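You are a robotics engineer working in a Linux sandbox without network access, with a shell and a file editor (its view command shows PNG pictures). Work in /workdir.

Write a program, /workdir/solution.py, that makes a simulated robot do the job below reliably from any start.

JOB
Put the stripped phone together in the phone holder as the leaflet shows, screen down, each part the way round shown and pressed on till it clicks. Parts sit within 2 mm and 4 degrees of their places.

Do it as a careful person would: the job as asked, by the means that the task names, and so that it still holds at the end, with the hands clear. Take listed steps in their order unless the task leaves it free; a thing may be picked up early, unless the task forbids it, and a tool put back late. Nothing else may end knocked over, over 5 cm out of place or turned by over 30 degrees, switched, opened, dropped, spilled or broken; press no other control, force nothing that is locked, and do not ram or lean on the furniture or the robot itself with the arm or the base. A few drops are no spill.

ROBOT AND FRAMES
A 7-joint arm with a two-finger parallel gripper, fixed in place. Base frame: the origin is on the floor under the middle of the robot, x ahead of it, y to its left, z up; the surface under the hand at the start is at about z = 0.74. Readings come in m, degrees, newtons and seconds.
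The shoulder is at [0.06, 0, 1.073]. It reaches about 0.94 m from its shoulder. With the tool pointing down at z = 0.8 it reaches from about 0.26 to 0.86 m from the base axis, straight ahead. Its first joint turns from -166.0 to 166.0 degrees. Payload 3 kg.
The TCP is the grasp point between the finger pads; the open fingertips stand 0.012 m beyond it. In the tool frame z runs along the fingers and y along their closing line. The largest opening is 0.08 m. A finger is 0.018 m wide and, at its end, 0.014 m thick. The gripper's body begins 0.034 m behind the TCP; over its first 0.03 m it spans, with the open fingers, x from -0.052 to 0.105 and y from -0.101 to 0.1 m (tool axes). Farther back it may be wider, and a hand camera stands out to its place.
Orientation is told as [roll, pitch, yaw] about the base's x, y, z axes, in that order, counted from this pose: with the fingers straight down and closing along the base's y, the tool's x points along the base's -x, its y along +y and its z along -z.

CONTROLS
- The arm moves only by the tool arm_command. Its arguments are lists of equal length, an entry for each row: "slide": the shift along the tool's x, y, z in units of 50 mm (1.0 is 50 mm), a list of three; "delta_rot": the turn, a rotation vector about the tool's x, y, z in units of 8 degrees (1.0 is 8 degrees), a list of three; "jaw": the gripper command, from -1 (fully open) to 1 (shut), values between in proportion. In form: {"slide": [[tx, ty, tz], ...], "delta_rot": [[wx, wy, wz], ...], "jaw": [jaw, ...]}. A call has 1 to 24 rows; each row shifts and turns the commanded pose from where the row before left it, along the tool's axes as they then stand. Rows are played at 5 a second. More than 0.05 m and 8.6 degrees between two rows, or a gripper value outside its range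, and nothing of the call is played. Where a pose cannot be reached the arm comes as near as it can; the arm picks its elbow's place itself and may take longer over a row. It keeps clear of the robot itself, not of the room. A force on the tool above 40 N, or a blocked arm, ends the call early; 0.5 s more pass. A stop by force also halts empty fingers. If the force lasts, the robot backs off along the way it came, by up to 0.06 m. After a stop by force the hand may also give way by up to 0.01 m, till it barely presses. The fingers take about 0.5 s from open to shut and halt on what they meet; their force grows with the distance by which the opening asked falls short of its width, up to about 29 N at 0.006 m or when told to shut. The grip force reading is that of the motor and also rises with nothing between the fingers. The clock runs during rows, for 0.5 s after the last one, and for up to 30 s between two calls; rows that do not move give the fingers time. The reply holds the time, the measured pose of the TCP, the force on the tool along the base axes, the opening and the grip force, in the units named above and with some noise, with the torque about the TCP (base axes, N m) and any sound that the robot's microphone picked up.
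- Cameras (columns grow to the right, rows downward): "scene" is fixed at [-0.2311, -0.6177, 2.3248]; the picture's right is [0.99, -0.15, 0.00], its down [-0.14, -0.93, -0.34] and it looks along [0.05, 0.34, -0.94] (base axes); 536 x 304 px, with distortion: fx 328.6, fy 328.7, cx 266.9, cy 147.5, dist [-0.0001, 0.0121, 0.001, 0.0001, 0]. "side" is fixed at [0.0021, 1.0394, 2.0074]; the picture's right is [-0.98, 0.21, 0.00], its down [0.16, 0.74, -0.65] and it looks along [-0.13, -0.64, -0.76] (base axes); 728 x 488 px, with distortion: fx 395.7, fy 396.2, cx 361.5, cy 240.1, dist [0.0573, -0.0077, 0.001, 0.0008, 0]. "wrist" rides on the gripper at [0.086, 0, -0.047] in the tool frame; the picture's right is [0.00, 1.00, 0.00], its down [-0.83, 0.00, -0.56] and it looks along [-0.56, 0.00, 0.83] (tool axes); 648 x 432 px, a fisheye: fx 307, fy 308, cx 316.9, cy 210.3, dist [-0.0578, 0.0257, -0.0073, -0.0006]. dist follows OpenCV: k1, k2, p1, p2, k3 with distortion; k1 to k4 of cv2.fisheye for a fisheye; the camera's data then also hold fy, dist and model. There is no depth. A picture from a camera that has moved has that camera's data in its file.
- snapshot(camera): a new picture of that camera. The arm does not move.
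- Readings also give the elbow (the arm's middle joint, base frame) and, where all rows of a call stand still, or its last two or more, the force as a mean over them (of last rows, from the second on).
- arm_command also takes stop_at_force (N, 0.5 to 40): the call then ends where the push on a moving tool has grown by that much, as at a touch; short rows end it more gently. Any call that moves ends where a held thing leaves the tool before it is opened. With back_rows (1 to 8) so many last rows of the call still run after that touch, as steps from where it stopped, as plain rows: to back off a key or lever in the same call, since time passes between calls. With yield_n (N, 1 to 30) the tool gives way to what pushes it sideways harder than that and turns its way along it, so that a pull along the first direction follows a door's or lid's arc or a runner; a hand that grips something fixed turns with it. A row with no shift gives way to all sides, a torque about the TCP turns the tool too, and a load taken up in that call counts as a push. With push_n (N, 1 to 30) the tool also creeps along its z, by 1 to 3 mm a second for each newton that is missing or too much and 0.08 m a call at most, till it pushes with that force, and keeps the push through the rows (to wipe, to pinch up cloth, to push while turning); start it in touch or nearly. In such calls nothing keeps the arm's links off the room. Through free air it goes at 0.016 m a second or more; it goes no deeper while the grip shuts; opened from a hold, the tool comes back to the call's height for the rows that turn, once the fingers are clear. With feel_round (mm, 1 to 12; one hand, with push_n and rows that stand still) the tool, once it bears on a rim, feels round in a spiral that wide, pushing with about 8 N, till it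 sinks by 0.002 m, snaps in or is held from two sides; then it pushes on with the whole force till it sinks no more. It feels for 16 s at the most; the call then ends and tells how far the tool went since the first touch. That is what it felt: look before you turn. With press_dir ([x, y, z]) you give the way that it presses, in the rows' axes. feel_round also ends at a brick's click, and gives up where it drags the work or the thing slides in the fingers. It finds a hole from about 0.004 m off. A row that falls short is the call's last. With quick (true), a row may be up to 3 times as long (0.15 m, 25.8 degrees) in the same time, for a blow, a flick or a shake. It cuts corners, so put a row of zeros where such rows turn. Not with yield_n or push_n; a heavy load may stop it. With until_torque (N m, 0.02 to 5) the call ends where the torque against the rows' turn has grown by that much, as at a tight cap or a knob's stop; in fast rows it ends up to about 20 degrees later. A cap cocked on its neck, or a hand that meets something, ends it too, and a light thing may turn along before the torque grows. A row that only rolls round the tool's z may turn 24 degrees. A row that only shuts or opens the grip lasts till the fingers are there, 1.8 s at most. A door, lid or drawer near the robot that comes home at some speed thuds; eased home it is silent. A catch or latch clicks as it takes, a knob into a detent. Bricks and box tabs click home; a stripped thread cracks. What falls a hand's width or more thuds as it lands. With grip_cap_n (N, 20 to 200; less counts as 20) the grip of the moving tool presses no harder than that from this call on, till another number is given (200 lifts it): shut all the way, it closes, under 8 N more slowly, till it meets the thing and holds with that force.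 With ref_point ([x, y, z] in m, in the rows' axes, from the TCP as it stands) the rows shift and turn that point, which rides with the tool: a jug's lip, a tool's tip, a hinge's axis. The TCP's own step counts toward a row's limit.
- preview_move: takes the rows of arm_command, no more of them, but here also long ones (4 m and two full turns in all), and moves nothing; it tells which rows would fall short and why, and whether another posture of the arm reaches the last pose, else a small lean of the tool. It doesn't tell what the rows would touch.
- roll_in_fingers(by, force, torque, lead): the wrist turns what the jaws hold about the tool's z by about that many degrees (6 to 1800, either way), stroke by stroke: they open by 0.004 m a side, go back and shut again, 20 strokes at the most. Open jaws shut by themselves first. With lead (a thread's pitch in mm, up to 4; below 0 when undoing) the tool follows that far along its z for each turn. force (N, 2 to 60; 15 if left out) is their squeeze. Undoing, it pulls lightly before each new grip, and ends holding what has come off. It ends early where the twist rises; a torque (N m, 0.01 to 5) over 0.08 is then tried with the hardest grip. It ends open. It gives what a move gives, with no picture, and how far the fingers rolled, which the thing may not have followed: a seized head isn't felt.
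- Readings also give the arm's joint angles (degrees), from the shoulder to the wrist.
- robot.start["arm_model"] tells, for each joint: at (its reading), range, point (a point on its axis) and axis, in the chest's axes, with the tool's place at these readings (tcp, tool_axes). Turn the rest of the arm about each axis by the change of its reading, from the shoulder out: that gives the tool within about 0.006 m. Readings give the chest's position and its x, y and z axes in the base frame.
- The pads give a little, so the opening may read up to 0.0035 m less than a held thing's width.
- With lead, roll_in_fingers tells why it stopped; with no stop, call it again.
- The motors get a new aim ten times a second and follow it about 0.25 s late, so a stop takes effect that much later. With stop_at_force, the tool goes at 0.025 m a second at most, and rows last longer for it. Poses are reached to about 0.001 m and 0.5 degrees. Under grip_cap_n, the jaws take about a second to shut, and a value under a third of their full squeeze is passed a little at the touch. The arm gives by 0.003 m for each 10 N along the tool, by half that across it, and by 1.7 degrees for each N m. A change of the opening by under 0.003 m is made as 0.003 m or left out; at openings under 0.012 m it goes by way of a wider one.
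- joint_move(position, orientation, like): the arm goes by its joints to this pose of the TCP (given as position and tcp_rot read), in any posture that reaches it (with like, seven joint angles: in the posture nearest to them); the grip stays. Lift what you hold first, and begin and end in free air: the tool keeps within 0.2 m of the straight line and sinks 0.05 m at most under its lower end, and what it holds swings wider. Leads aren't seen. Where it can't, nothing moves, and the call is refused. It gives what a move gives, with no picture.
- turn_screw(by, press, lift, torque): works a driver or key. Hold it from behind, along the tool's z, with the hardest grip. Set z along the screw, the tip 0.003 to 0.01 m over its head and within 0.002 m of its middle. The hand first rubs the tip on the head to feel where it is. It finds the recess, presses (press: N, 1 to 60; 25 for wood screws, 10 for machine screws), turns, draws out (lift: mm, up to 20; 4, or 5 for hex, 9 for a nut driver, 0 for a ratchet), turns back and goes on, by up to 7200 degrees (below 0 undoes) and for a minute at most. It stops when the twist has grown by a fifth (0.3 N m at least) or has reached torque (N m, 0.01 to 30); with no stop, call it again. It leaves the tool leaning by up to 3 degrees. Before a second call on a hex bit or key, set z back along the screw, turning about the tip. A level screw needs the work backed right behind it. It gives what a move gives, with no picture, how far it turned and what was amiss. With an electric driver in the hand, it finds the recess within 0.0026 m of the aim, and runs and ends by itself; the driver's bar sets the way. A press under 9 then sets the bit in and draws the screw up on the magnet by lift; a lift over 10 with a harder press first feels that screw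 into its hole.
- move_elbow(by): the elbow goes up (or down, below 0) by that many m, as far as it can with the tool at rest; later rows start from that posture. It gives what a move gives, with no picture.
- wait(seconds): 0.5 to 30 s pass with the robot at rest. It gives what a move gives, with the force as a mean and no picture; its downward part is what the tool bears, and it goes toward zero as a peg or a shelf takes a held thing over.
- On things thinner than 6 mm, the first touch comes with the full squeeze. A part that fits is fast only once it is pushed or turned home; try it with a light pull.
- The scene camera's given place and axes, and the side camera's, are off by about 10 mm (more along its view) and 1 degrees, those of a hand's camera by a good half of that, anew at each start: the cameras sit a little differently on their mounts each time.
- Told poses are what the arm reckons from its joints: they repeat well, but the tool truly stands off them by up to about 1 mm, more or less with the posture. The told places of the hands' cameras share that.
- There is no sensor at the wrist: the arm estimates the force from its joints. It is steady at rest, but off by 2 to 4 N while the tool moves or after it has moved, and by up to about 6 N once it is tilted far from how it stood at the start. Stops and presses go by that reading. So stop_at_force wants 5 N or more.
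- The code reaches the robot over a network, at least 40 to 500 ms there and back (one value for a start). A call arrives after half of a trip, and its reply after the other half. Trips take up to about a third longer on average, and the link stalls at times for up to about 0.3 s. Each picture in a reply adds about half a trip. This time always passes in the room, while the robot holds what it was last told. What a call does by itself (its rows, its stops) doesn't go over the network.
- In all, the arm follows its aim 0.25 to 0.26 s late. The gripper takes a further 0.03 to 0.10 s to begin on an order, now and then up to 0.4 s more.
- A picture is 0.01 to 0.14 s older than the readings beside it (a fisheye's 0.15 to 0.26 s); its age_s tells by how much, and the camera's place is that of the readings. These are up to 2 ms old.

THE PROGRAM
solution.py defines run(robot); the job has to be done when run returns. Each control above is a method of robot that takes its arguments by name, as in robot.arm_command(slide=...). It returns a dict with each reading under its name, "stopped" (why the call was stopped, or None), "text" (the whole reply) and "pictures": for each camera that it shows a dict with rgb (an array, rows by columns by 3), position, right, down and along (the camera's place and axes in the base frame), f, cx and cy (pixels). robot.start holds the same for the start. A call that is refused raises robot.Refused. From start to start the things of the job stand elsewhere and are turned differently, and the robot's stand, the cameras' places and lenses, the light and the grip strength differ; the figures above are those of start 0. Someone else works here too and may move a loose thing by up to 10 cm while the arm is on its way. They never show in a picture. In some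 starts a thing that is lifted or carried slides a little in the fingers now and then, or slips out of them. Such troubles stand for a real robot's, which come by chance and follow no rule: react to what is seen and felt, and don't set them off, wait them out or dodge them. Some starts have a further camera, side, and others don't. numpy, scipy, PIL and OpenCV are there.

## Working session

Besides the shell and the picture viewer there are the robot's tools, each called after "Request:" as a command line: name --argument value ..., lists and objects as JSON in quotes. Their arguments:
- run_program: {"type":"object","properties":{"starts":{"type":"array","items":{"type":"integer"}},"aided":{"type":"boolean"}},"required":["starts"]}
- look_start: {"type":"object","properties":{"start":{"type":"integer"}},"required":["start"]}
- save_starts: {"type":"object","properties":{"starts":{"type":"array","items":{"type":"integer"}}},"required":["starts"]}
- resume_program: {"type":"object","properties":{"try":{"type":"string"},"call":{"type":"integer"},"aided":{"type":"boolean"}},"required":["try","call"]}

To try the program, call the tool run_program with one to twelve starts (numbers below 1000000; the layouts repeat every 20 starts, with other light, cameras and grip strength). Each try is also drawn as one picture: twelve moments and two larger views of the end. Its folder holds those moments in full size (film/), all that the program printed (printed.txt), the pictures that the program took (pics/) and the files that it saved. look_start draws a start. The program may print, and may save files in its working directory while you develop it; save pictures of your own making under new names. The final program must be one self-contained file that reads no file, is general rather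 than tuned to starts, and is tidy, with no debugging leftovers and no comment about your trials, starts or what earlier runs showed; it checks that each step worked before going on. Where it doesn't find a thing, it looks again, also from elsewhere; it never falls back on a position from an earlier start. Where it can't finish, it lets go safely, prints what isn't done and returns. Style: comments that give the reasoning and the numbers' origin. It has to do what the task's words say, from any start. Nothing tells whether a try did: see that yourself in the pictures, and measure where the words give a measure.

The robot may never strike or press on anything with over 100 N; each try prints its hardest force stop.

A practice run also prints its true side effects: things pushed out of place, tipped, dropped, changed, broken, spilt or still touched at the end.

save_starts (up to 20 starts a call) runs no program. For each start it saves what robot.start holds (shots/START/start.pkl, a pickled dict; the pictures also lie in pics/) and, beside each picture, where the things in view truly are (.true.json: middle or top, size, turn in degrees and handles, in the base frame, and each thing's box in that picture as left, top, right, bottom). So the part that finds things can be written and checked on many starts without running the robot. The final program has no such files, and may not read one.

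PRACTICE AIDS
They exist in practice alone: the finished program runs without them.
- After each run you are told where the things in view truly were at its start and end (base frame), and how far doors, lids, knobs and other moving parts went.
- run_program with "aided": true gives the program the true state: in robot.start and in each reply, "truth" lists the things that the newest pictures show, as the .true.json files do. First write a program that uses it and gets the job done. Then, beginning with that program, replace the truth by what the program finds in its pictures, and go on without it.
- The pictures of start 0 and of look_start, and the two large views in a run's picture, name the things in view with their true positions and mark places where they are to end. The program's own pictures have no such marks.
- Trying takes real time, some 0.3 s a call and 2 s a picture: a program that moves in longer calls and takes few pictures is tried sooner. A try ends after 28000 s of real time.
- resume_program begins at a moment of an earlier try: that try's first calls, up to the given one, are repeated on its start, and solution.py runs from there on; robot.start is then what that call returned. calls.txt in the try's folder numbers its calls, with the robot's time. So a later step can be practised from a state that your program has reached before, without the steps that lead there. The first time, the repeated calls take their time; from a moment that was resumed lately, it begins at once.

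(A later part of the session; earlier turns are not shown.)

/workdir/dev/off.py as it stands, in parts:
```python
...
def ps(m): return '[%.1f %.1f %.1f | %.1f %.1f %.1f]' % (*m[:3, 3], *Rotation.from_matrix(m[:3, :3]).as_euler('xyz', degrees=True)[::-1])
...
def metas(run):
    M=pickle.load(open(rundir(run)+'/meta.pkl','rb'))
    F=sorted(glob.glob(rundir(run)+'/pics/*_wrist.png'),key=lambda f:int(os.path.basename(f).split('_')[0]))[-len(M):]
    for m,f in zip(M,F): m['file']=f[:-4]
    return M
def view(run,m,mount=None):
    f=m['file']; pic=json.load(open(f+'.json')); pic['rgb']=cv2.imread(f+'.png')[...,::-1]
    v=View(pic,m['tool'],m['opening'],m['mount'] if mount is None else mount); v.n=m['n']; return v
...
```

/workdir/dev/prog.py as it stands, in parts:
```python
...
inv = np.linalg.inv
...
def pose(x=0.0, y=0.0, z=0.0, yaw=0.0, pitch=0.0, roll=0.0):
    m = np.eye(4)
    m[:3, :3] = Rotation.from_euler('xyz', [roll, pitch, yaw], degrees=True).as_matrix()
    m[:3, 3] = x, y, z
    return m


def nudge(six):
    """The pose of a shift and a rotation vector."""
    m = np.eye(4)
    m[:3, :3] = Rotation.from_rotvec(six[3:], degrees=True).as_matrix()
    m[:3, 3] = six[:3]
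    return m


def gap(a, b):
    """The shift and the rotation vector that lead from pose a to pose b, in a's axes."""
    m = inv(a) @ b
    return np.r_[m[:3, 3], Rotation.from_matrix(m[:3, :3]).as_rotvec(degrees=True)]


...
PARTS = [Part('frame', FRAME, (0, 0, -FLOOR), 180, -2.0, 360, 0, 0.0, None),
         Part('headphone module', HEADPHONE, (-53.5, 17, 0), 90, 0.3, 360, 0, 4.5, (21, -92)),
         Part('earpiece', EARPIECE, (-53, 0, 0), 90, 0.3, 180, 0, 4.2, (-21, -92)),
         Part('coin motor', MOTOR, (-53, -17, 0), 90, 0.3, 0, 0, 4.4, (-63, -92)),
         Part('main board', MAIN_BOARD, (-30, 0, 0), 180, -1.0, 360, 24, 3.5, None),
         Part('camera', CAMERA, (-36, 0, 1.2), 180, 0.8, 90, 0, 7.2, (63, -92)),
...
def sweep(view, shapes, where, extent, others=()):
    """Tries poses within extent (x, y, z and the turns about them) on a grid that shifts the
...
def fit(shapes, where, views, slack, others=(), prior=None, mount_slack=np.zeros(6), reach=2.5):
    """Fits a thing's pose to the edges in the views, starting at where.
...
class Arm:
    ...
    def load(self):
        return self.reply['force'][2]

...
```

View /workdir/v/a.png

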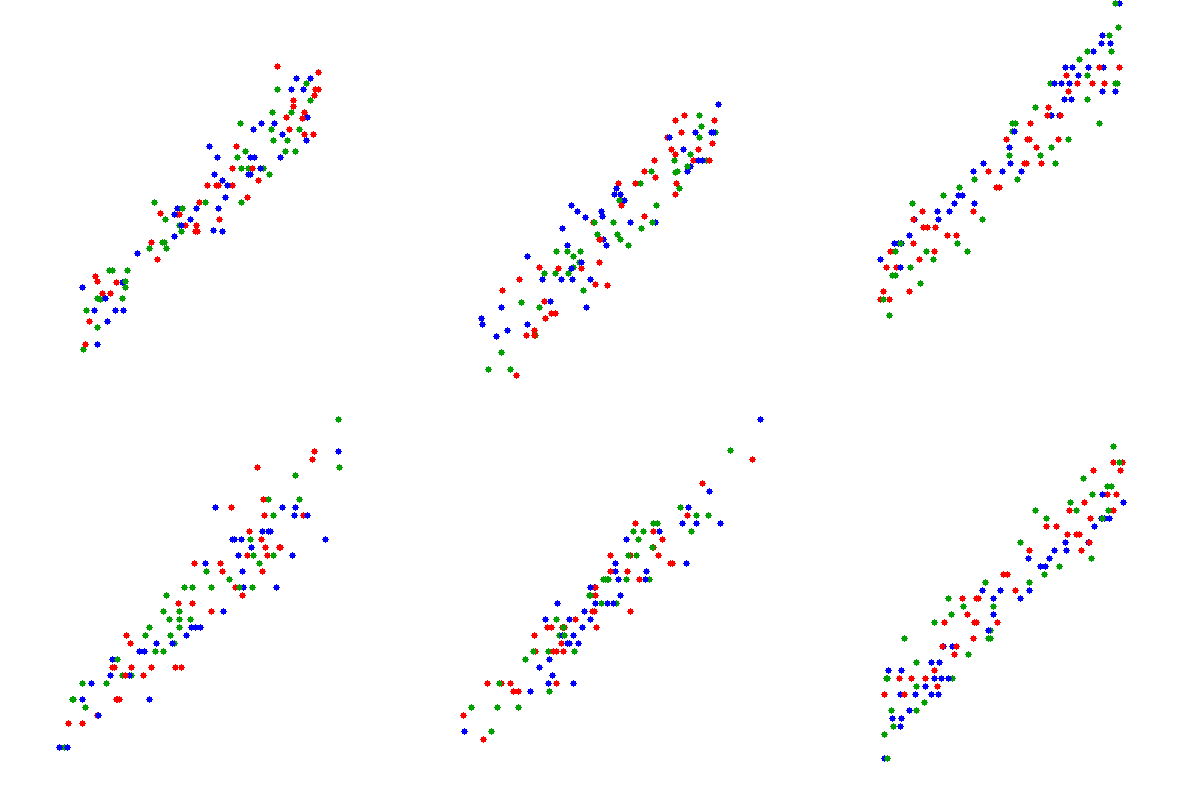

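```bash
cd /workdir/dev && cat > t9.py <<'EOF'
from off import *
PN={p.name:p for p in PARTS}
def hand_fit(v,p,w):
    roll=(8,0) if p.turn==180 else (0,8)
    s=sweep(v,p.shapes,w@pose(z=0.7),(1 if p.turn==90 else 0,1 if p.turn==180 else 0,2.5,*roll,0))
    return fit(p.shapes,s,[v],(0.3,1.5,2,4,2,0.5) if p.turn==180 else (1.5,0.3,2,2,4,0.5),prior=w)
if __name__=='__main__':
  for s in (0,1,2,9,14,17):
    run='015_start%d'%s; M=metas(run); print(run)
    for p in PARTS:
        out=''
        for m in M:
            if m['part']==p.name and m['label'] in ('gripped','lifted','hover'):
                v=view(run,m); w=m['tool']@m['extra']['held']; f=hand_fit(v,p,w)
                g=gap(w,f.pose); d=(inv(m['tool'])@f.pose)[:3,3]-m['extra']['held'][:3,3]
                out+=' | %5.2f %5.2f %5.2f r%5.1f %5.1f s%.2f'%(*d,g[3],g[4],f.support)
        print('  %-8s'%p.name[:8],out[-108:])
EOF
python t9.py
```

```text
015_start0
  frame     0.09 -0.21 r -0.2  -0.0 s0.68 | -0.08 -0.12 -0.02 r -0.2  -0.0 s0.66 | -0.11 -0.49  0.22 r -0.2  -0.0 s0.68
  headphon -0.24  0.29 r -2.9  -0.1 s0.90 | -0.10 -0.41  0.50 r -3.2   0.1 s0.94 | -0.05 -0.29  0.45 r -2.0   1.0 s0.81
  earpiece -0.03 -0.60 r -2.2   5.7 s0.91 |  0.02 -0.01 -0.16 r -2.6   4.9 s0.90 | -0.03 -0.02 -0.63 r -2.5   3.9 s0.63
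  coin mot -0.85 -1.23 r -1.6  -9.5 s0.94 |  0.03 -0.49 -1.12 r -0.1  -8.7 s0.94 |  0.05 -0.69 -1.20 r  0.1  -8.6 s0.97
  main boa -0.54 -0.54 r  0.9  -0.1 s0.77 | -0.08 -0.44 -0.55 r  0.8   0.2 s0.82 | -0.19 -0.73 -0.50 r  0.9   0.1 s0.80
  camera   -0.08 -0.71 r -0.4   0.5 s0.93 | -0.09  0.21 -0.96 r -0.2   2.1 s0.92 | -0.01 -0.09 -0.92 r -0.7   1.3 s0.96
  charging -0.54 -0.87 r  3.8  -0.4 s0.78 | -0.20 -0.40 -1.11 r  3.8  -0.8 s0.79 | -0.22 -0.42 -0.83 r  3.9   0.2 s0.69
  inner co -0.29 -0.77 r  1.9  -0.5 s0.90 | -0.40 -0.56 -0.98 r  1.7  -0.4 s0.90 | -0.28 -0.03 -0.66 r  1.7  -0.3 s0.91
  loudspea -0.39 -1.10 r  2.0   0.1 s0.99 | -0.10 -0.57 -1.27 r  2.0  -0.2 s0.99 | -0.11 -0.54 -1.23 r  2.1   0.1 s0.84
  battery  -0.22  0.13 r  0.1   0.0 s0.89 | -0.17 -0.42  0.24 r  0.0  -0.0 s0.99 | -0.49 -0.31  0.51 r -0.1  -0.1 s0.83
  back she  0.06 -0.35 r -0.9   0.1 s0.86 | -0.10  0.16 -0.19 r -0.9   0.1 s0.90 | -0.30 -0.19 -0.26 r -0.7   0.1 s0.89
015_start1
  frame     0.25 -0.26 r  0.6   0.3 s0.69 |  0.17 -0.05 -0.44 r  0.6   0.3 s0.69 |  0.18  0.09 -0.39 r  0.6   0.3 s0.70
  headphon  0.37 -1.95 r -0.9  -1.5 s0.88 | -0.08  0.03 -2.22 r -2.1  -1.2 s0.87 | -0.04  0.05 -2.23 r -2.1  -1.5 s0.91
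  earpiece  0.00 -2.64 r -0.3   0.2 s0.71 |  0.03  0.01 -2.65 r -0.3  -0.1 s1.00 |  0.02  0.01 -2.15 r  0.4  -0.0 s0.62
  coin mot  0.17  0.27 r -0.0   0.1 s0.99 |  0.05  0.05  0.09 r -0.2   0.3 s0.97 |  0.12  0.28  0.91 r  0.4   0.3 s0.98
  main boa 
  camera   
  charging 
  inner co 
  loudspea 
  battery  
  back she 
015_start2
  frame     0.05 -0.19 r -0.3   0.1 s0.64 |  0.20 -0.00 -0.01 r -0.3   0.1 s0.66 | -0.10  0.63 -0.05 r -0.3   0.1 s0.64
  headphon  0.20 -0.85 r  1.1  -0.8 s0.90 | -0.07  0.11 -0.92 r -2.7  -1.2 s0.90 | -0.08  0.14 -1.12 r -3.0  -1.9 s0.90
  earpiece  0.02 -0.55 r -0.8  -3.5 s0.70 | -0.02  0.01 -0.47 r -1.0  -3.0 s0.70 |  0.02  0.02 -0.63 r -0.2  -2.7 s0.61
  coin mot  0.13 -0.39 r -0.3   0.0 s0.95 |  0.00  0.26 -0.20 r -1.0  -0.1 s0.94 |  0.04  0.40 -0.81 r -0.3   0.3 s0.94
  main boa  0.35 -0.39 r -0.7  -0.1 s0.68 |  0.17 -0.13 -0.58 r -0.7  -0.0 s0.74 |  0.09  0.02 -0.28 r -1.0   0.1 s0.76
  camera    0.20 -0.56 r -0.2  -2.7 s0.67 | -0.06 -0.12 -1.06 r -0.6  -2.6 s0.77 | -0.07  0.20 -0.46 r  0.3  -2.5 s0.91
  charging  0.26 -0.99 r -3.0  -1.2 s0.78 |  0.05  0.05 -0.58 r -2.9  -1.6 s0.75 | -0.02  0.50 -0.63 r -2.7  -0.1 s0.67
  inner co  0.10 -0.27 r  0.9  -0.3 s0.86 | -0.26  0.36 -0.13 r  1.0  -0.3 s0.89 | -0.02  0.03 -0.36 r  0.9  -0.3 s0.85
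  loudspea  0.11 -0.01 r  0.1   0.0 s0.78 |  0.10  0.15 -0.59 r -0.0  -0.4 s0.70 |  0.16  0.27 -0.15 r  0.0  -0.1 s0.49
  battery   0.29 -0.44 r -0.3   0.1 s0.89 | -0.28  0.47 -0.46 r -0.3   0.0 s0.98 | -0.34  0.73 -0.05 r -0.1   0.1 s0.74
  back she  0.75 -0.20 r -0.6   0.1 s0.88 | -0.13  0.72 -0.22 r -0.6   0.1 s0.87 | -0.26  0.69 -0.29 r -0.5   0.1 s0.80
015_start9
  frame    -0.56 -0.23 r  1.4   0.3 s0.60 | -0.09 -0.69 -0.34 r  1.5   0.3 s0.58 |  0.29 -0.63 -0.55 r  1.3   0.3 s0.58
  headphon -0.08 -1.32 r -0.9   2.7 s0.77 | -0.06 -0.04 -1.34 r -2.3   3.2 s0.78 |  0.01 -0.13 -0.71 r -1.0   2.0 s0.79
  earpiece -0.00 -0.89 r -3.0   0.3 s0.90 |  0.00 -0.00 -0.65 r -3.3  -0.3 s0.98 | -0.00 -0.00 -0.91 r -3.5  -0.1 s0.99
  coin mot -0.10 -0.56 r -0.5   0.4 s0.85 |  0.05 -0.03 -0.47 r -0.6  -0.0 s0.89 |  0.04 -0.13 -0.59 r  0.0  -0.9 s0.90
  main boa -0.75 -1.61 r  2.9   0.5 s0.72 | -0.07 -0.62 -1.47 r  2.9   0.7 s0.71 |  0.09 -0.51 -1.69 r  3.0   0.4 s0.78
  camera    0.14 -1.08 r -2.6  -3.0 s0.82 | -0.13 -0.22 -0.75 r -2.1  -0.6 s0.95 | -0.03 -0.02 -0.92 r -1.6  -1.7 s0.73
  charging -0.63 -1.29 r  3.4   0.0 s0.65 |  0.10 -0.67 -1.37 r  3.4  -0.8 s0.79 | -0.03 -0.70 -1.24 r  3.7   0.2 s0.59
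  inner co -0.68 -0.84 r  2.6  -0.0 s0.86 | -1.15 -0.49 -1.02 r  2.6  -0.4 s0.83 | -1.25 -0.69 -0.84 r  2.6  -0.2 s0.89
  loudspea -0.31 -0.51 r  1.0   0.1 s0.93 |  0.18 -0.65 -0.57 r  1.0   0.0 s0.97 |  0.17 -0.56 -0.70 r  1.1   0.7 s0.81
  battery  -0.59 -0.52 r  0.7   0.1 s0.92 | -0.15 -0.51 -0.54 r  0.9  -0.1 s0.88 | -0.05 -0.56 -0.22 r  0.9  -0.1 s0.76
  back she  0.18 -2.94 r -8.5  -0.1 s0.80 |  0.43  0.18 -3.12 r -8.5  -0.1 s0.80 |  0.68  0.11 -3.04 r -8.5  -0.1 s0.76
015_start14
  frame    -0.36 -0.19 r -0.2   0.0 s0.69 | -0.13 -0.27 -0.04 r -0.2   0.0 s0.68 | -0.17 -0.16 -0.13 r -0.3   0.0 s0.70
  headphon -0.19 -1.27 r -0.4   3.0 s0.82 | -0.02 -0.26 -1.15 r -0.8   3.3 s0.89 | -0.05 -0.34 -1.49 r -0.7   3.1 s0.95
  earpiece  0.00 -0.36 r -2.6  -0.5 s0.96 |  0.01 -0.00 -0.21 r -2.5  -0.5 s0.96 |  0.02 -0.00 -0.21 r -2.1   0.1 s0.93
  coin mot -0.17  0.10 r -0.2   2.7 s0.96 |  0.01 -0.35  0.10 r -0.3   2.3 s0.92 |  0.06 -0.44  0.36 r  0.8   1.9 s1.00
  main boa -0.21 -1.36 r  2.3   0.6 s0.76 |  0.31 -0.43 -1.39 r  2.1   0.7 s0.84 |  0.55 -0.58 -1.54 r  2.1   0.6 s0.77
  camera   -0.09 -0.68 r -2.4  -2.6 s0.93 | -0.12 -0.21 -0.76 r -2.6   0.0 s0.98 | -0.11 -0.28 -0.62 r -2.6  -2.4 s0.96
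  charging -0.41 -0.61 r  1.3   0.5 s0.83 |  0.15 -0.20 -0.48 r  1.5   0.5 s0.83 |  0.20 -0.39 -0.83 r  1.4   1.7 s0.69
  inner co -0.49 -1.22 r  2.6  -0.5 s0.90 |  0.10 -0.58 -1.26 r  2.5  -0.4 s0.91 |  0.16 -0.55 -0.95 r  2.4  -0.3 s0.93
  loudspea -0.61 -0.90 r  1.8   0.5 s0.98 |  0.34 -0.60 -1.00 r  1.8   0.4 s0.98 |  0.33 -0.29 -0.91 r  2.0   0.5 s0.82
  battery  -0.15 -0.00 r  0.7   0.1 s0.94 |  0.04 -0.41 -0.01 r  0.4   0.1 s0.96 | -0.06 -0.48  0.36 r  0.8   0.0 s0.93
  back she -0.26 -0.09 r -0.2   0.1 s0.87 | -0.17 -0.33 -0.22 r -0.1   0.1 s0.89 | -0.15 -0.45 -0.23 r -0.2   0.1 s0.79
015_start17
  frame    -0.22 -0.25 r  0.2  -0.0 s0.64 |  0.12 -0.11 -0.37 r  0.2   0.0 s0.61 |  0.36 -0.44 -0.34 r  0.3   0.0 s0.66
  headphon  0.64 -0.09 r  0.2  -1.2 s0.97 | -0.28  0.15 -0.51 r -0.5  -0.9 s0.93 | -0.28  0.13 -0.65 r  0.3  -1.0 s0.92
  earpiece -0.00 -0.41 r -0.5   0.6 s0.70 | -0.02 -0.00 -0.79 r -0.7   0.5 s0.70 | -0.02 -0.00 -0.84 r -0.5  -0.3 s0.55
  coin mot  0.45 -0.43 r -0.2   3.7 s1.00 |  0.06  0.54 -0.72 r -0.4   3.7 s0.94 |  0.10  0.33 -0.98 r  0.4   3.1 s0.98
  main boa -0.74 -0.53 r  0.8  -0.2 s0.76 |  0.22 -0.37 -0.39 r  0.7   0.3 s0.81 | -0.12 -0.41 -0.47 r  0.7   0.2 s0.75
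  camera   -0.16 -1.49 r -1.4  -1.2 s0.60 | -0.20 -0.01 -2.08 r -5.4  -1.2 s0.98 | -0.16 -0.98 -1.71 r -5.2  -3.4 s0.78
  charging -0.49 -1.06 r  3.2  -0.4 s0.72 | -0.21 -0.45 -1.06 r  3.1  -0.7 s0.75 | -0.29 -0.48 -1.07 r  3.3   0.5 s0.65
  inner co -0.48  0.41 r  0.1   0.2 s0.87 | -0.06 -0.45 -0.56 r  0.2  -0.3 s0.90 |  0.37  0.07  0.47 r  0.2  -0.2 s0.88
  loudspea -0.24 -0.04 r -0.3  -0.5 s0.81 |  0.30 -0.08 -0.28 r -0.2   0.2 s0.98 |  0.17 -0.35 -0.06 r -0.2   0.1 s0.90
  battery   0.18 -0.27 r -0.6   0.3 s0.94 | -0.10  0.04 -0.01 r -0.7   0.3 s0.99 |  0.15 -0.29 -0.06 r -0.6   0.2 s0.87
  back she  0.08 -0.57 r -0.8  -0.1 s0.90 |  0.13  0.11 -0.37 r -0.8  -0.1 s0.90 |  0.06  0.26 -0.73 r -0.8  -0.1 s0.85
```

```bash
cd /workdir/dev && cat ../runs/015_start2/pics/039_wrist.json; echo; python - <<'EOF'
from off import *
for run in ('015_start2','015_start9','015_start0'):
    M=metas(run); R=[inv(m['tool'])@view(run,m).told for m in M]
    G=np.array([gap(R[0],r) for r in R]); print(run,ps(R[0]),G.mean(0),G.std(0),np.abs(G-G.mean(0)).max(0))
s=pickle.load(open('/workdir/shots/2/start.pkl','rb')); p=s['pictures']['wrist']; print({k:v for k,v in p.items() if k!='rgb'})
EOF
```

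```text
015_start2 [86.4 0.0 -47.6 | 90.0 -0.0 -34.3] [ 0.2   0.39  0.37  0.09 -0.01  0.  ] [0.19 0.21 0.16 0.04 0.03 0.04] [0.47 0.65 0.62 0.12 0.12 0.17]
015_start9 [85.5 0.1 -47.8 | 90.0 0.1 -34.2] [-0.38 -0.31  0.08 -0.   -0.05 -0.03] [0.23 0.21 0.16 0.03 0.03 0.03] [0.64 0.59 0.45 0.06 0.08 0.07]
015_start0 [85.5 -0.0 -47.4 | 90.1 -0.1 -34.3] [-0.23 -0.2  -0.31  0.13  0.06  0.01] [0.17 0.21 0.19 0.06 0.04 0.03] [0.59 0.49 0.49 0.17 0.13 0.1 ]
{'position': array([0.35, 0.21, 1.12]), 'right': array([0., 1., 0.]), 'down': array([ 0.83, -0.  ,  0.56]), 'along': array([ 0.56,  0.  , -0.83]), 'f': 307.0, 'cx': 316.9, 'cy': 210.3, 'fy': 308.0, 'dist': array([-0.06,  0.03, -0.01, -0.  ]), 'model': 'fisheye', 'age_s': 0.226}cat: ../runs/015_start2/pics/039_wrist.json: No such file or directory
```

```bash
cd /workdir/dev && cat $(ls ../runs/015_start2/pics/*_wrist.json | sed -n 12p); echo; python - <<'EOF'
from off import *
M=metas('015_start2')
for m in M[:22]:
    j=json.load(open(m['file']+'.json')); print(m['label'][:7].ljust(7),j['position'],j['along'],m['tool'][:3,3],(inv(m['tool'])@view('',m).told)[:3,3])
EOF
```

```text
{"position": [0.5384, 0.0665, 0.8325], "right": [-0.9078, -0.4192, -0.0033], "down": [-0.3484, 0.7501, 0.5622], "along": [-0.2333, 0.5115, -0.827], "f": 307.0, "cx": 316.9, "cy": 210.3, "fy": 308.0, "dist": [-0.0578, 0.0257, -0.0073, -0.0006], "model": "fisheye", "age_s": 0.252}
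find_ho [0.3293, 0.2739, 1.0581] [0.3968, 0.3983, -0.827] [ 390.1  335.1 1010.3] [ 86.35   0.02 -47.65]
calibra [0.376, 0.3307, 0.9265] [0.4013, 0.3956, -0.8261] [437.2 391.  878.8] [ 85.92   0.04 -47.7 ]
calibra [0.3628, 0.3875, 0.8873] [0.5614, -0.0, -0.8276] [448.9 387.6 839.7] [ 86.18  -0.25 -47.45]
calibra [0.4176, 0.3678, 0.884] [0.1786, 0.1716, -0.9689] [463.9 413.4 810.2] [ 86.31   0.1  -47.12]
calibra [0.4321, 0.2767, 0.8761] [0.0024, 0.8096, -0.587] [432.8 373.6 860.5] [ 85.89   0.36 -47.5 ]
calibra [0.4537, 0.3626, 0.9248] [-0.1091, 0.118, -0.987] [413.5 403.9 845.5] [ 85.75   0.13 -47.51]
calibra [0.4819, 0.3337, 0.8788] [-0.3949, 0.4019, -0.8261] [421.8 395.  831.6] [ 85.76   0.25 -47.35]
calibra [0.5031, 0.3833, 0.8903] [-0.5587, 0.0041, -0.8293] [417.8 383.8 842.4] [ 85.47   0.05 -47.6 ]
overvie [0.6616, 0.1357, 0.9907] [-0.3991, 0.3984, -0.8259] [600.7 196.3 943.3] [ 85.83   0.17 -47.55]
inspect [0.5258, 0.0969, 0.9134] [-0.2399, 0.5045, -0.8294] [489.3 174.2 865.4] [ 85.73   0.12 -47.55]
inspect [0.5384, 0.0665, 0.8325] [-0.2333, 0.5115, -0.827] [502.9 144.4 784.6] [ 85.61   0.37 -47.9 ]
gripped [0.5391, 0.0663, 0.8086] [-0.2332, 0.5115, -0.827] [503.2 144.2 760.9] [ 85.77   0.   -47.7 ]
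lifted  [0.5389, 0.0663, 0.8176] [-0.2333, 0.5116, -0.827] [502.9 144.3 770.1] [ 85.91  -0.05 -47.5 ]
hover   [0.4939, 0.3224, 0.8295] [-0.3956, 0.4013, -0.8261] [433.9 383.5 782.1] [ 85.55   0.61 -47.55]
check   [0.4675, 0.3491, 0.8777] [-0.3959, 0.4011, -0.8261] [407.  410.2 830. ] [ 85.9    0.26 -47.85]
overvie [0.3268, 0.4677, 0.9913] [-0.3973, 0.3976, -0.8271] [266.1 528.6 943.7] [ 85.98   0.29 -47.6 ]
inspect [0.2198, 0.403, 0.8666] [0.3195, 0.4651, -0.8255] [268.8 474.  819.2] [ 86.18   0.1  -47.55]
inspect [0.1923, 0.3626, 0.8342] [0.3157, 0.4673, -0.8258] [240.4 433.6 786.6] [ 85.68   0.11 -47.75]
gripped [0.1913, 0.3626, 0.8119] [0.3198, 0.4644, -0.8259] [240.3 433.5 764.4] [ 86.1    0.16 -47.65]
lifted  [0.1912, 0.3625, 0.8204] [0.32, 0.4645, -0.8258] [240.2 433.4 773. ] [ 86.1    0.16 -47.55]
hover   [0.347, 0.3735, 0.8369] [0.396, 0.4015, -0.8259] [407.7 434.5 789.4] [ 85.97   0.25 -47.65]
check   [0.3731, 0.3988, 0.8817] [0.3955, 0.4012, -0.8262] [433.6 459.9 834.3] [ 85.99   0.04 -47.4 ]
```

```bash
cd /workdir/dev && cat > t10.py <<'EOF'
from t9 import *
for s in (0,2,9,14,17):
    run='015_start%d'%s; M=metas(run); print(run)
    R=[inv(m['tool'])@view(run,m).told for m in M]; L=R[0]@nudge(np.mean([gap(R[0],r) for r in R],0))
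    for p in PARTS:
        if p.turn==90 or p.name=='camera': continue
        out=''
        for m in M:
            if m['part']==p.name and m['label'] in ('gripped','lifted','hover'):
                v=view(run,m); v.camera=m['tool']@L@m['mount']; w=m['tool']@m['extra']['held']; f=hand_fit(v,p,w)
                g=gap(w,f.pose); d=(inv(m['tool'])@f.pose)[:3,3]-m['extra']['held'][:3,3]
                out+=' | %5.2f %5.2f %5.2f r%5.1f %5.1f s%.2f'%(*d,g[3],g[4],f.support)
        print('  %-8s'%p.name[:8],out[-114:])
EOF
python t10.py
```

```text
015_start0
  frame    -0.19 -0.27 -0.15 r -0.1  -0.0 s0.68 | -0.19 -0.27 -0.17 r -0.1   0.0 s0.66 | -0.16 -0.28 -0.17 r -0.2  -0.0 s0.67
  main boa -0.16 -0.35 -0.63 r  0.9  -0.1 s0.76 | -0.26 -0.36 -0.64 r  0.8   0.2 s0.82 | -0.19 -0.37 -0.67 r  0.9   0.2 s0.80
  charging -0.21 -0.45 -1.08 r  3.8  -0.5 s0.77 | -0.25 -0.42 -1.07 r  3.7  -0.8 s0.79 | -0.29 -0.45 -1.03 r  3.8   0.1 s0.68
  inner co -0.46 -0.37 -0.92 r  1.8  -0.5 s0.90 | -0.51 -0.35 -0.94 r  1.7  -0.4 s0.90 | -0.41 -0.36 -0.91 r  1.8  -0.3 s0.91
  loudspea -0.07 -0.39 -1.20 r  2.0  -0.0 s1.00 | -0.11 -0.39 -1.18 r  1.9  -0.2 s0.99 | -0.12 -0.38 -1.22 r  2.1   0.1 s0.84
  battery  -0.26 -0.31  0.17 r  0.1   0.0 s0.89 | -0.29 -0.30  0.16 r  0.0   0.0 s0.99 | -0.52 -0.25  0.51 r -0.1   0.0 s0.83
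  back she -0.30 -0.17 -0.41 r -0.8   0.2 s0.86 | -0.29 -0.19 -0.34 r -0.8   0.1 s0.90 | -0.30 -0.19 -0.33 r -0.7   0.1 s0.89
015_start2
  frame     0.09  0.24 -0.07 r -0.3   0.1 s0.64 |  0.11  0.25 -0.08 r -0.3   0.1 s0.66 |  0.14  0.23 -0.10 r -0.3   0.1 s0.64
  main boa  0.23  0.20 -0.54 r -0.7  -0.1 s0.68 |  0.13  0.21 -0.52 r -0.7   0.0 s0.74 |  0.12  0.21 -0.54 r -1.0   0.1 s0.76
  charging  0.05  0.22 -0.62 r -2.9  -1.0 s0.77 |  0.07  0.19 -0.66 r -2.8  -1.4 s0.75 |  0.02  0.19 -0.64 r -2.7  -0.1 s0.67
  inner co  0.05  0.18 -0.26 r  0.9  -0.2 s0.86 | -0.15  0.19 -0.27 r  1.0  -0.3 s0.89 | -0.08  0.19 -0.26 r  0.9  -0.4 s0.85
  loudspea  0.18  0.23 -0.41 r  0.0   0.0 s0.78 |  0.17  0.23 -0.40 r -0.0  -0.3 s0.70 |  0.15  0.23 -0.42 r -0.0  -0.1 s0.50
  battery  -0.03  0.27 -0.29 r -0.3   0.1 s0.89 |  0.01  0.28 -0.31 r -0.3   0.1 s0.98 | -0.35  0.31  0.15 r -0.1   0.1 s0.73
  back she -0.10  0.37 -0.32 r -0.6   0.2 s0.88 | -0.09  0.40 -0.32 r -0.6   0.2 s0.87 |  0.00  0.38 -0.40 r -0.5   0.1 s0.80
015_start9
  frame     0.01 -0.44 -0.32 r  1.3   0.3 s0.60 | -0.01 -0.45 -0.30 r  1.5   0.3 s0.58 |  0.04 -0.43 -0.32 r  1.3   0.3 s0.59
  main boa -0.21 -0.56 -1.44 r  2.9   0.5 s0.72 | -0.17 -0.53 -1.44 r  2.8   0.7 s0.71 | -0.01 -0.50 -1.51 r  3.0   0.3 s0.78
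  charging  0.03 -0.52 -1.29 r  3.4  -0.2 s0.65 |  0.02 -0.50 -1.38 r  3.4  -0.9 s0.79 |  0.04 -0.52 -1.40 r  3.7   0.2 s0.59
  inner co -1.03 -0.49 -0.93 r  2.6   0.0 s0.87 | -1.12 -0.49 -0.97 r  2.6  -0.3 s0.84 | -1.20 -0.48 -0.91 r  2.6  -0.2 s0.89
  loudspea  0.18 -0.43 -0.60 r  1.0   0.2 s0.93 |  0.16 -0.43 -0.62 r  1.0   0.0 s0.97 |  0.16 -0.38 -0.66 r  1.1   0.7 s0.81
  battery   0.29 -0.39 -0.77 r  0.8   0.1 s0.92 | -0.09 -0.38 -0.47 r  0.9  -0.1 s0.88 | -0.07 -0.41 -0.47 r  0.9  -0.1 s0.76
  back she  0.27  0.32 -2.95 r -8.6  -0.0 s0.80 |  0.27  0.32 -2.93 r -8.5  -0.1 s0.80 |  0.36  0.36 -3.05 r -8.5   0.0 s0.76
015_start14
  frame    -0.13 -0.29 -0.19 r -0.2  -0.0 s0.69 | -0.14 -0.31 -0.16 r -0.2  -0.0 s0.68 | -0.09 -0.35 -0.17 r -0.2  -0.0 s0.70
  main boa  0.32 -0.43 -1.22 r  2.3   0.6 s0.75 |  0.36 -0.42 -1.25 r  2.2   0.7 s0.84 |  0.46 -0.41 -1.28 r  2.2   0.6 s0.78
  charging  0.14 -0.45 -0.74 r  1.4   0.4 s0.83 |  0.10 -0.45 -0.73 r  1.5   0.3 s0.84 |  0.23 -0.46 -0.79 r  1.4   1.7 s0.70
  inner co  0.08 -0.39 -1.03 r  2.6  -0.5 s0.90 | -0.09 -0.40 -1.01 r  2.5  -0.3 s0.91 | -0.03 -0.40 -0.98 r  2.5  -0.3 s0.93
  loudspea  0.32 -0.44 -0.96 r  1.9   0.5 s0.98 |  0.31 -0.44 -0.96 r  1.8   0.4 s0.99 |  0.29 -0.42 -0.95 r  1.9   0.4 s0.83
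  battery  -0.02 -0.37  0.04 r  0.8   0.1 s0.94 | -0.03 -0.39  0.02 r  0.5   0.0 s0.96 | -0.16 -0.34  0.25 r  0.8   0.0 s0.93
  back she -0.37 -0.32 -0.20 r -0.1   0.1 s0.87 | -0.33 -0.31 -0.23 r -0.1   0.1 s0.89 | -0.30 -0.32 -0.22 r -0.1   0.1 s0.79
015_start17
  frame     0.24 -0.18 -0.33 r  0.2  -0.0 s0.64 |  0.23 -0.16 -0.32 r  0.2  -0.0 s0.61 |  0.25 -0.16 -0.33 r  0.2  -0.0 s0.66
  main boa  0.29 -0.21 -0.26 r  0.8  -0.2 s0.77 |  0.17 -0.20 -0.28 r  0.7   0.3 s0.81 |  0.25 -0.21 -0.30 r  0.7   0.2 s0.75
  charging -0.14 -0.29 -1.04 r  3.2  -0.4 s0.72 | -0.16 -0.30 -1.03 r  3.1  -0.6 s0.75 | -0.22 -0.32 -1.02 r  3.3   0.5 s0.66
  inner co  0.52 -0.13  0.29 r  0.1   0.1 s0.87 |  0.37 -0.11  0.24 r  0.1  -0.3 s0.89 |  0.40 -0.10  0.29 r  0.2  -0.3 s0.88
  loudspea  0.10 -0.14 -0.01 r -0.2  -0.5 s0.81 |  0.23 -0.14 -0.05 r -0.2   0.1 s0.98 |  0.23 -0.14 -0.05 r -0.2   0.1 s0.90
  battery   0.48 -0.12 -0.27 r -0.6   0.3 s0.94 |  0.44 -0.12 -0.26 r -0.6   0.3 s1.00 |  0.18 -0.12  0.01 r -0.6   0.1 s0.88
  back she  0.19 -0.02 -0.51 r -0.8  -0.1 s0.90 |  0.20 -0.01 -0.52 r -0.8  -0.1 s0.90 |  0.23 -0.01 -0.54 r -0.8  -0.1 s0.85
```

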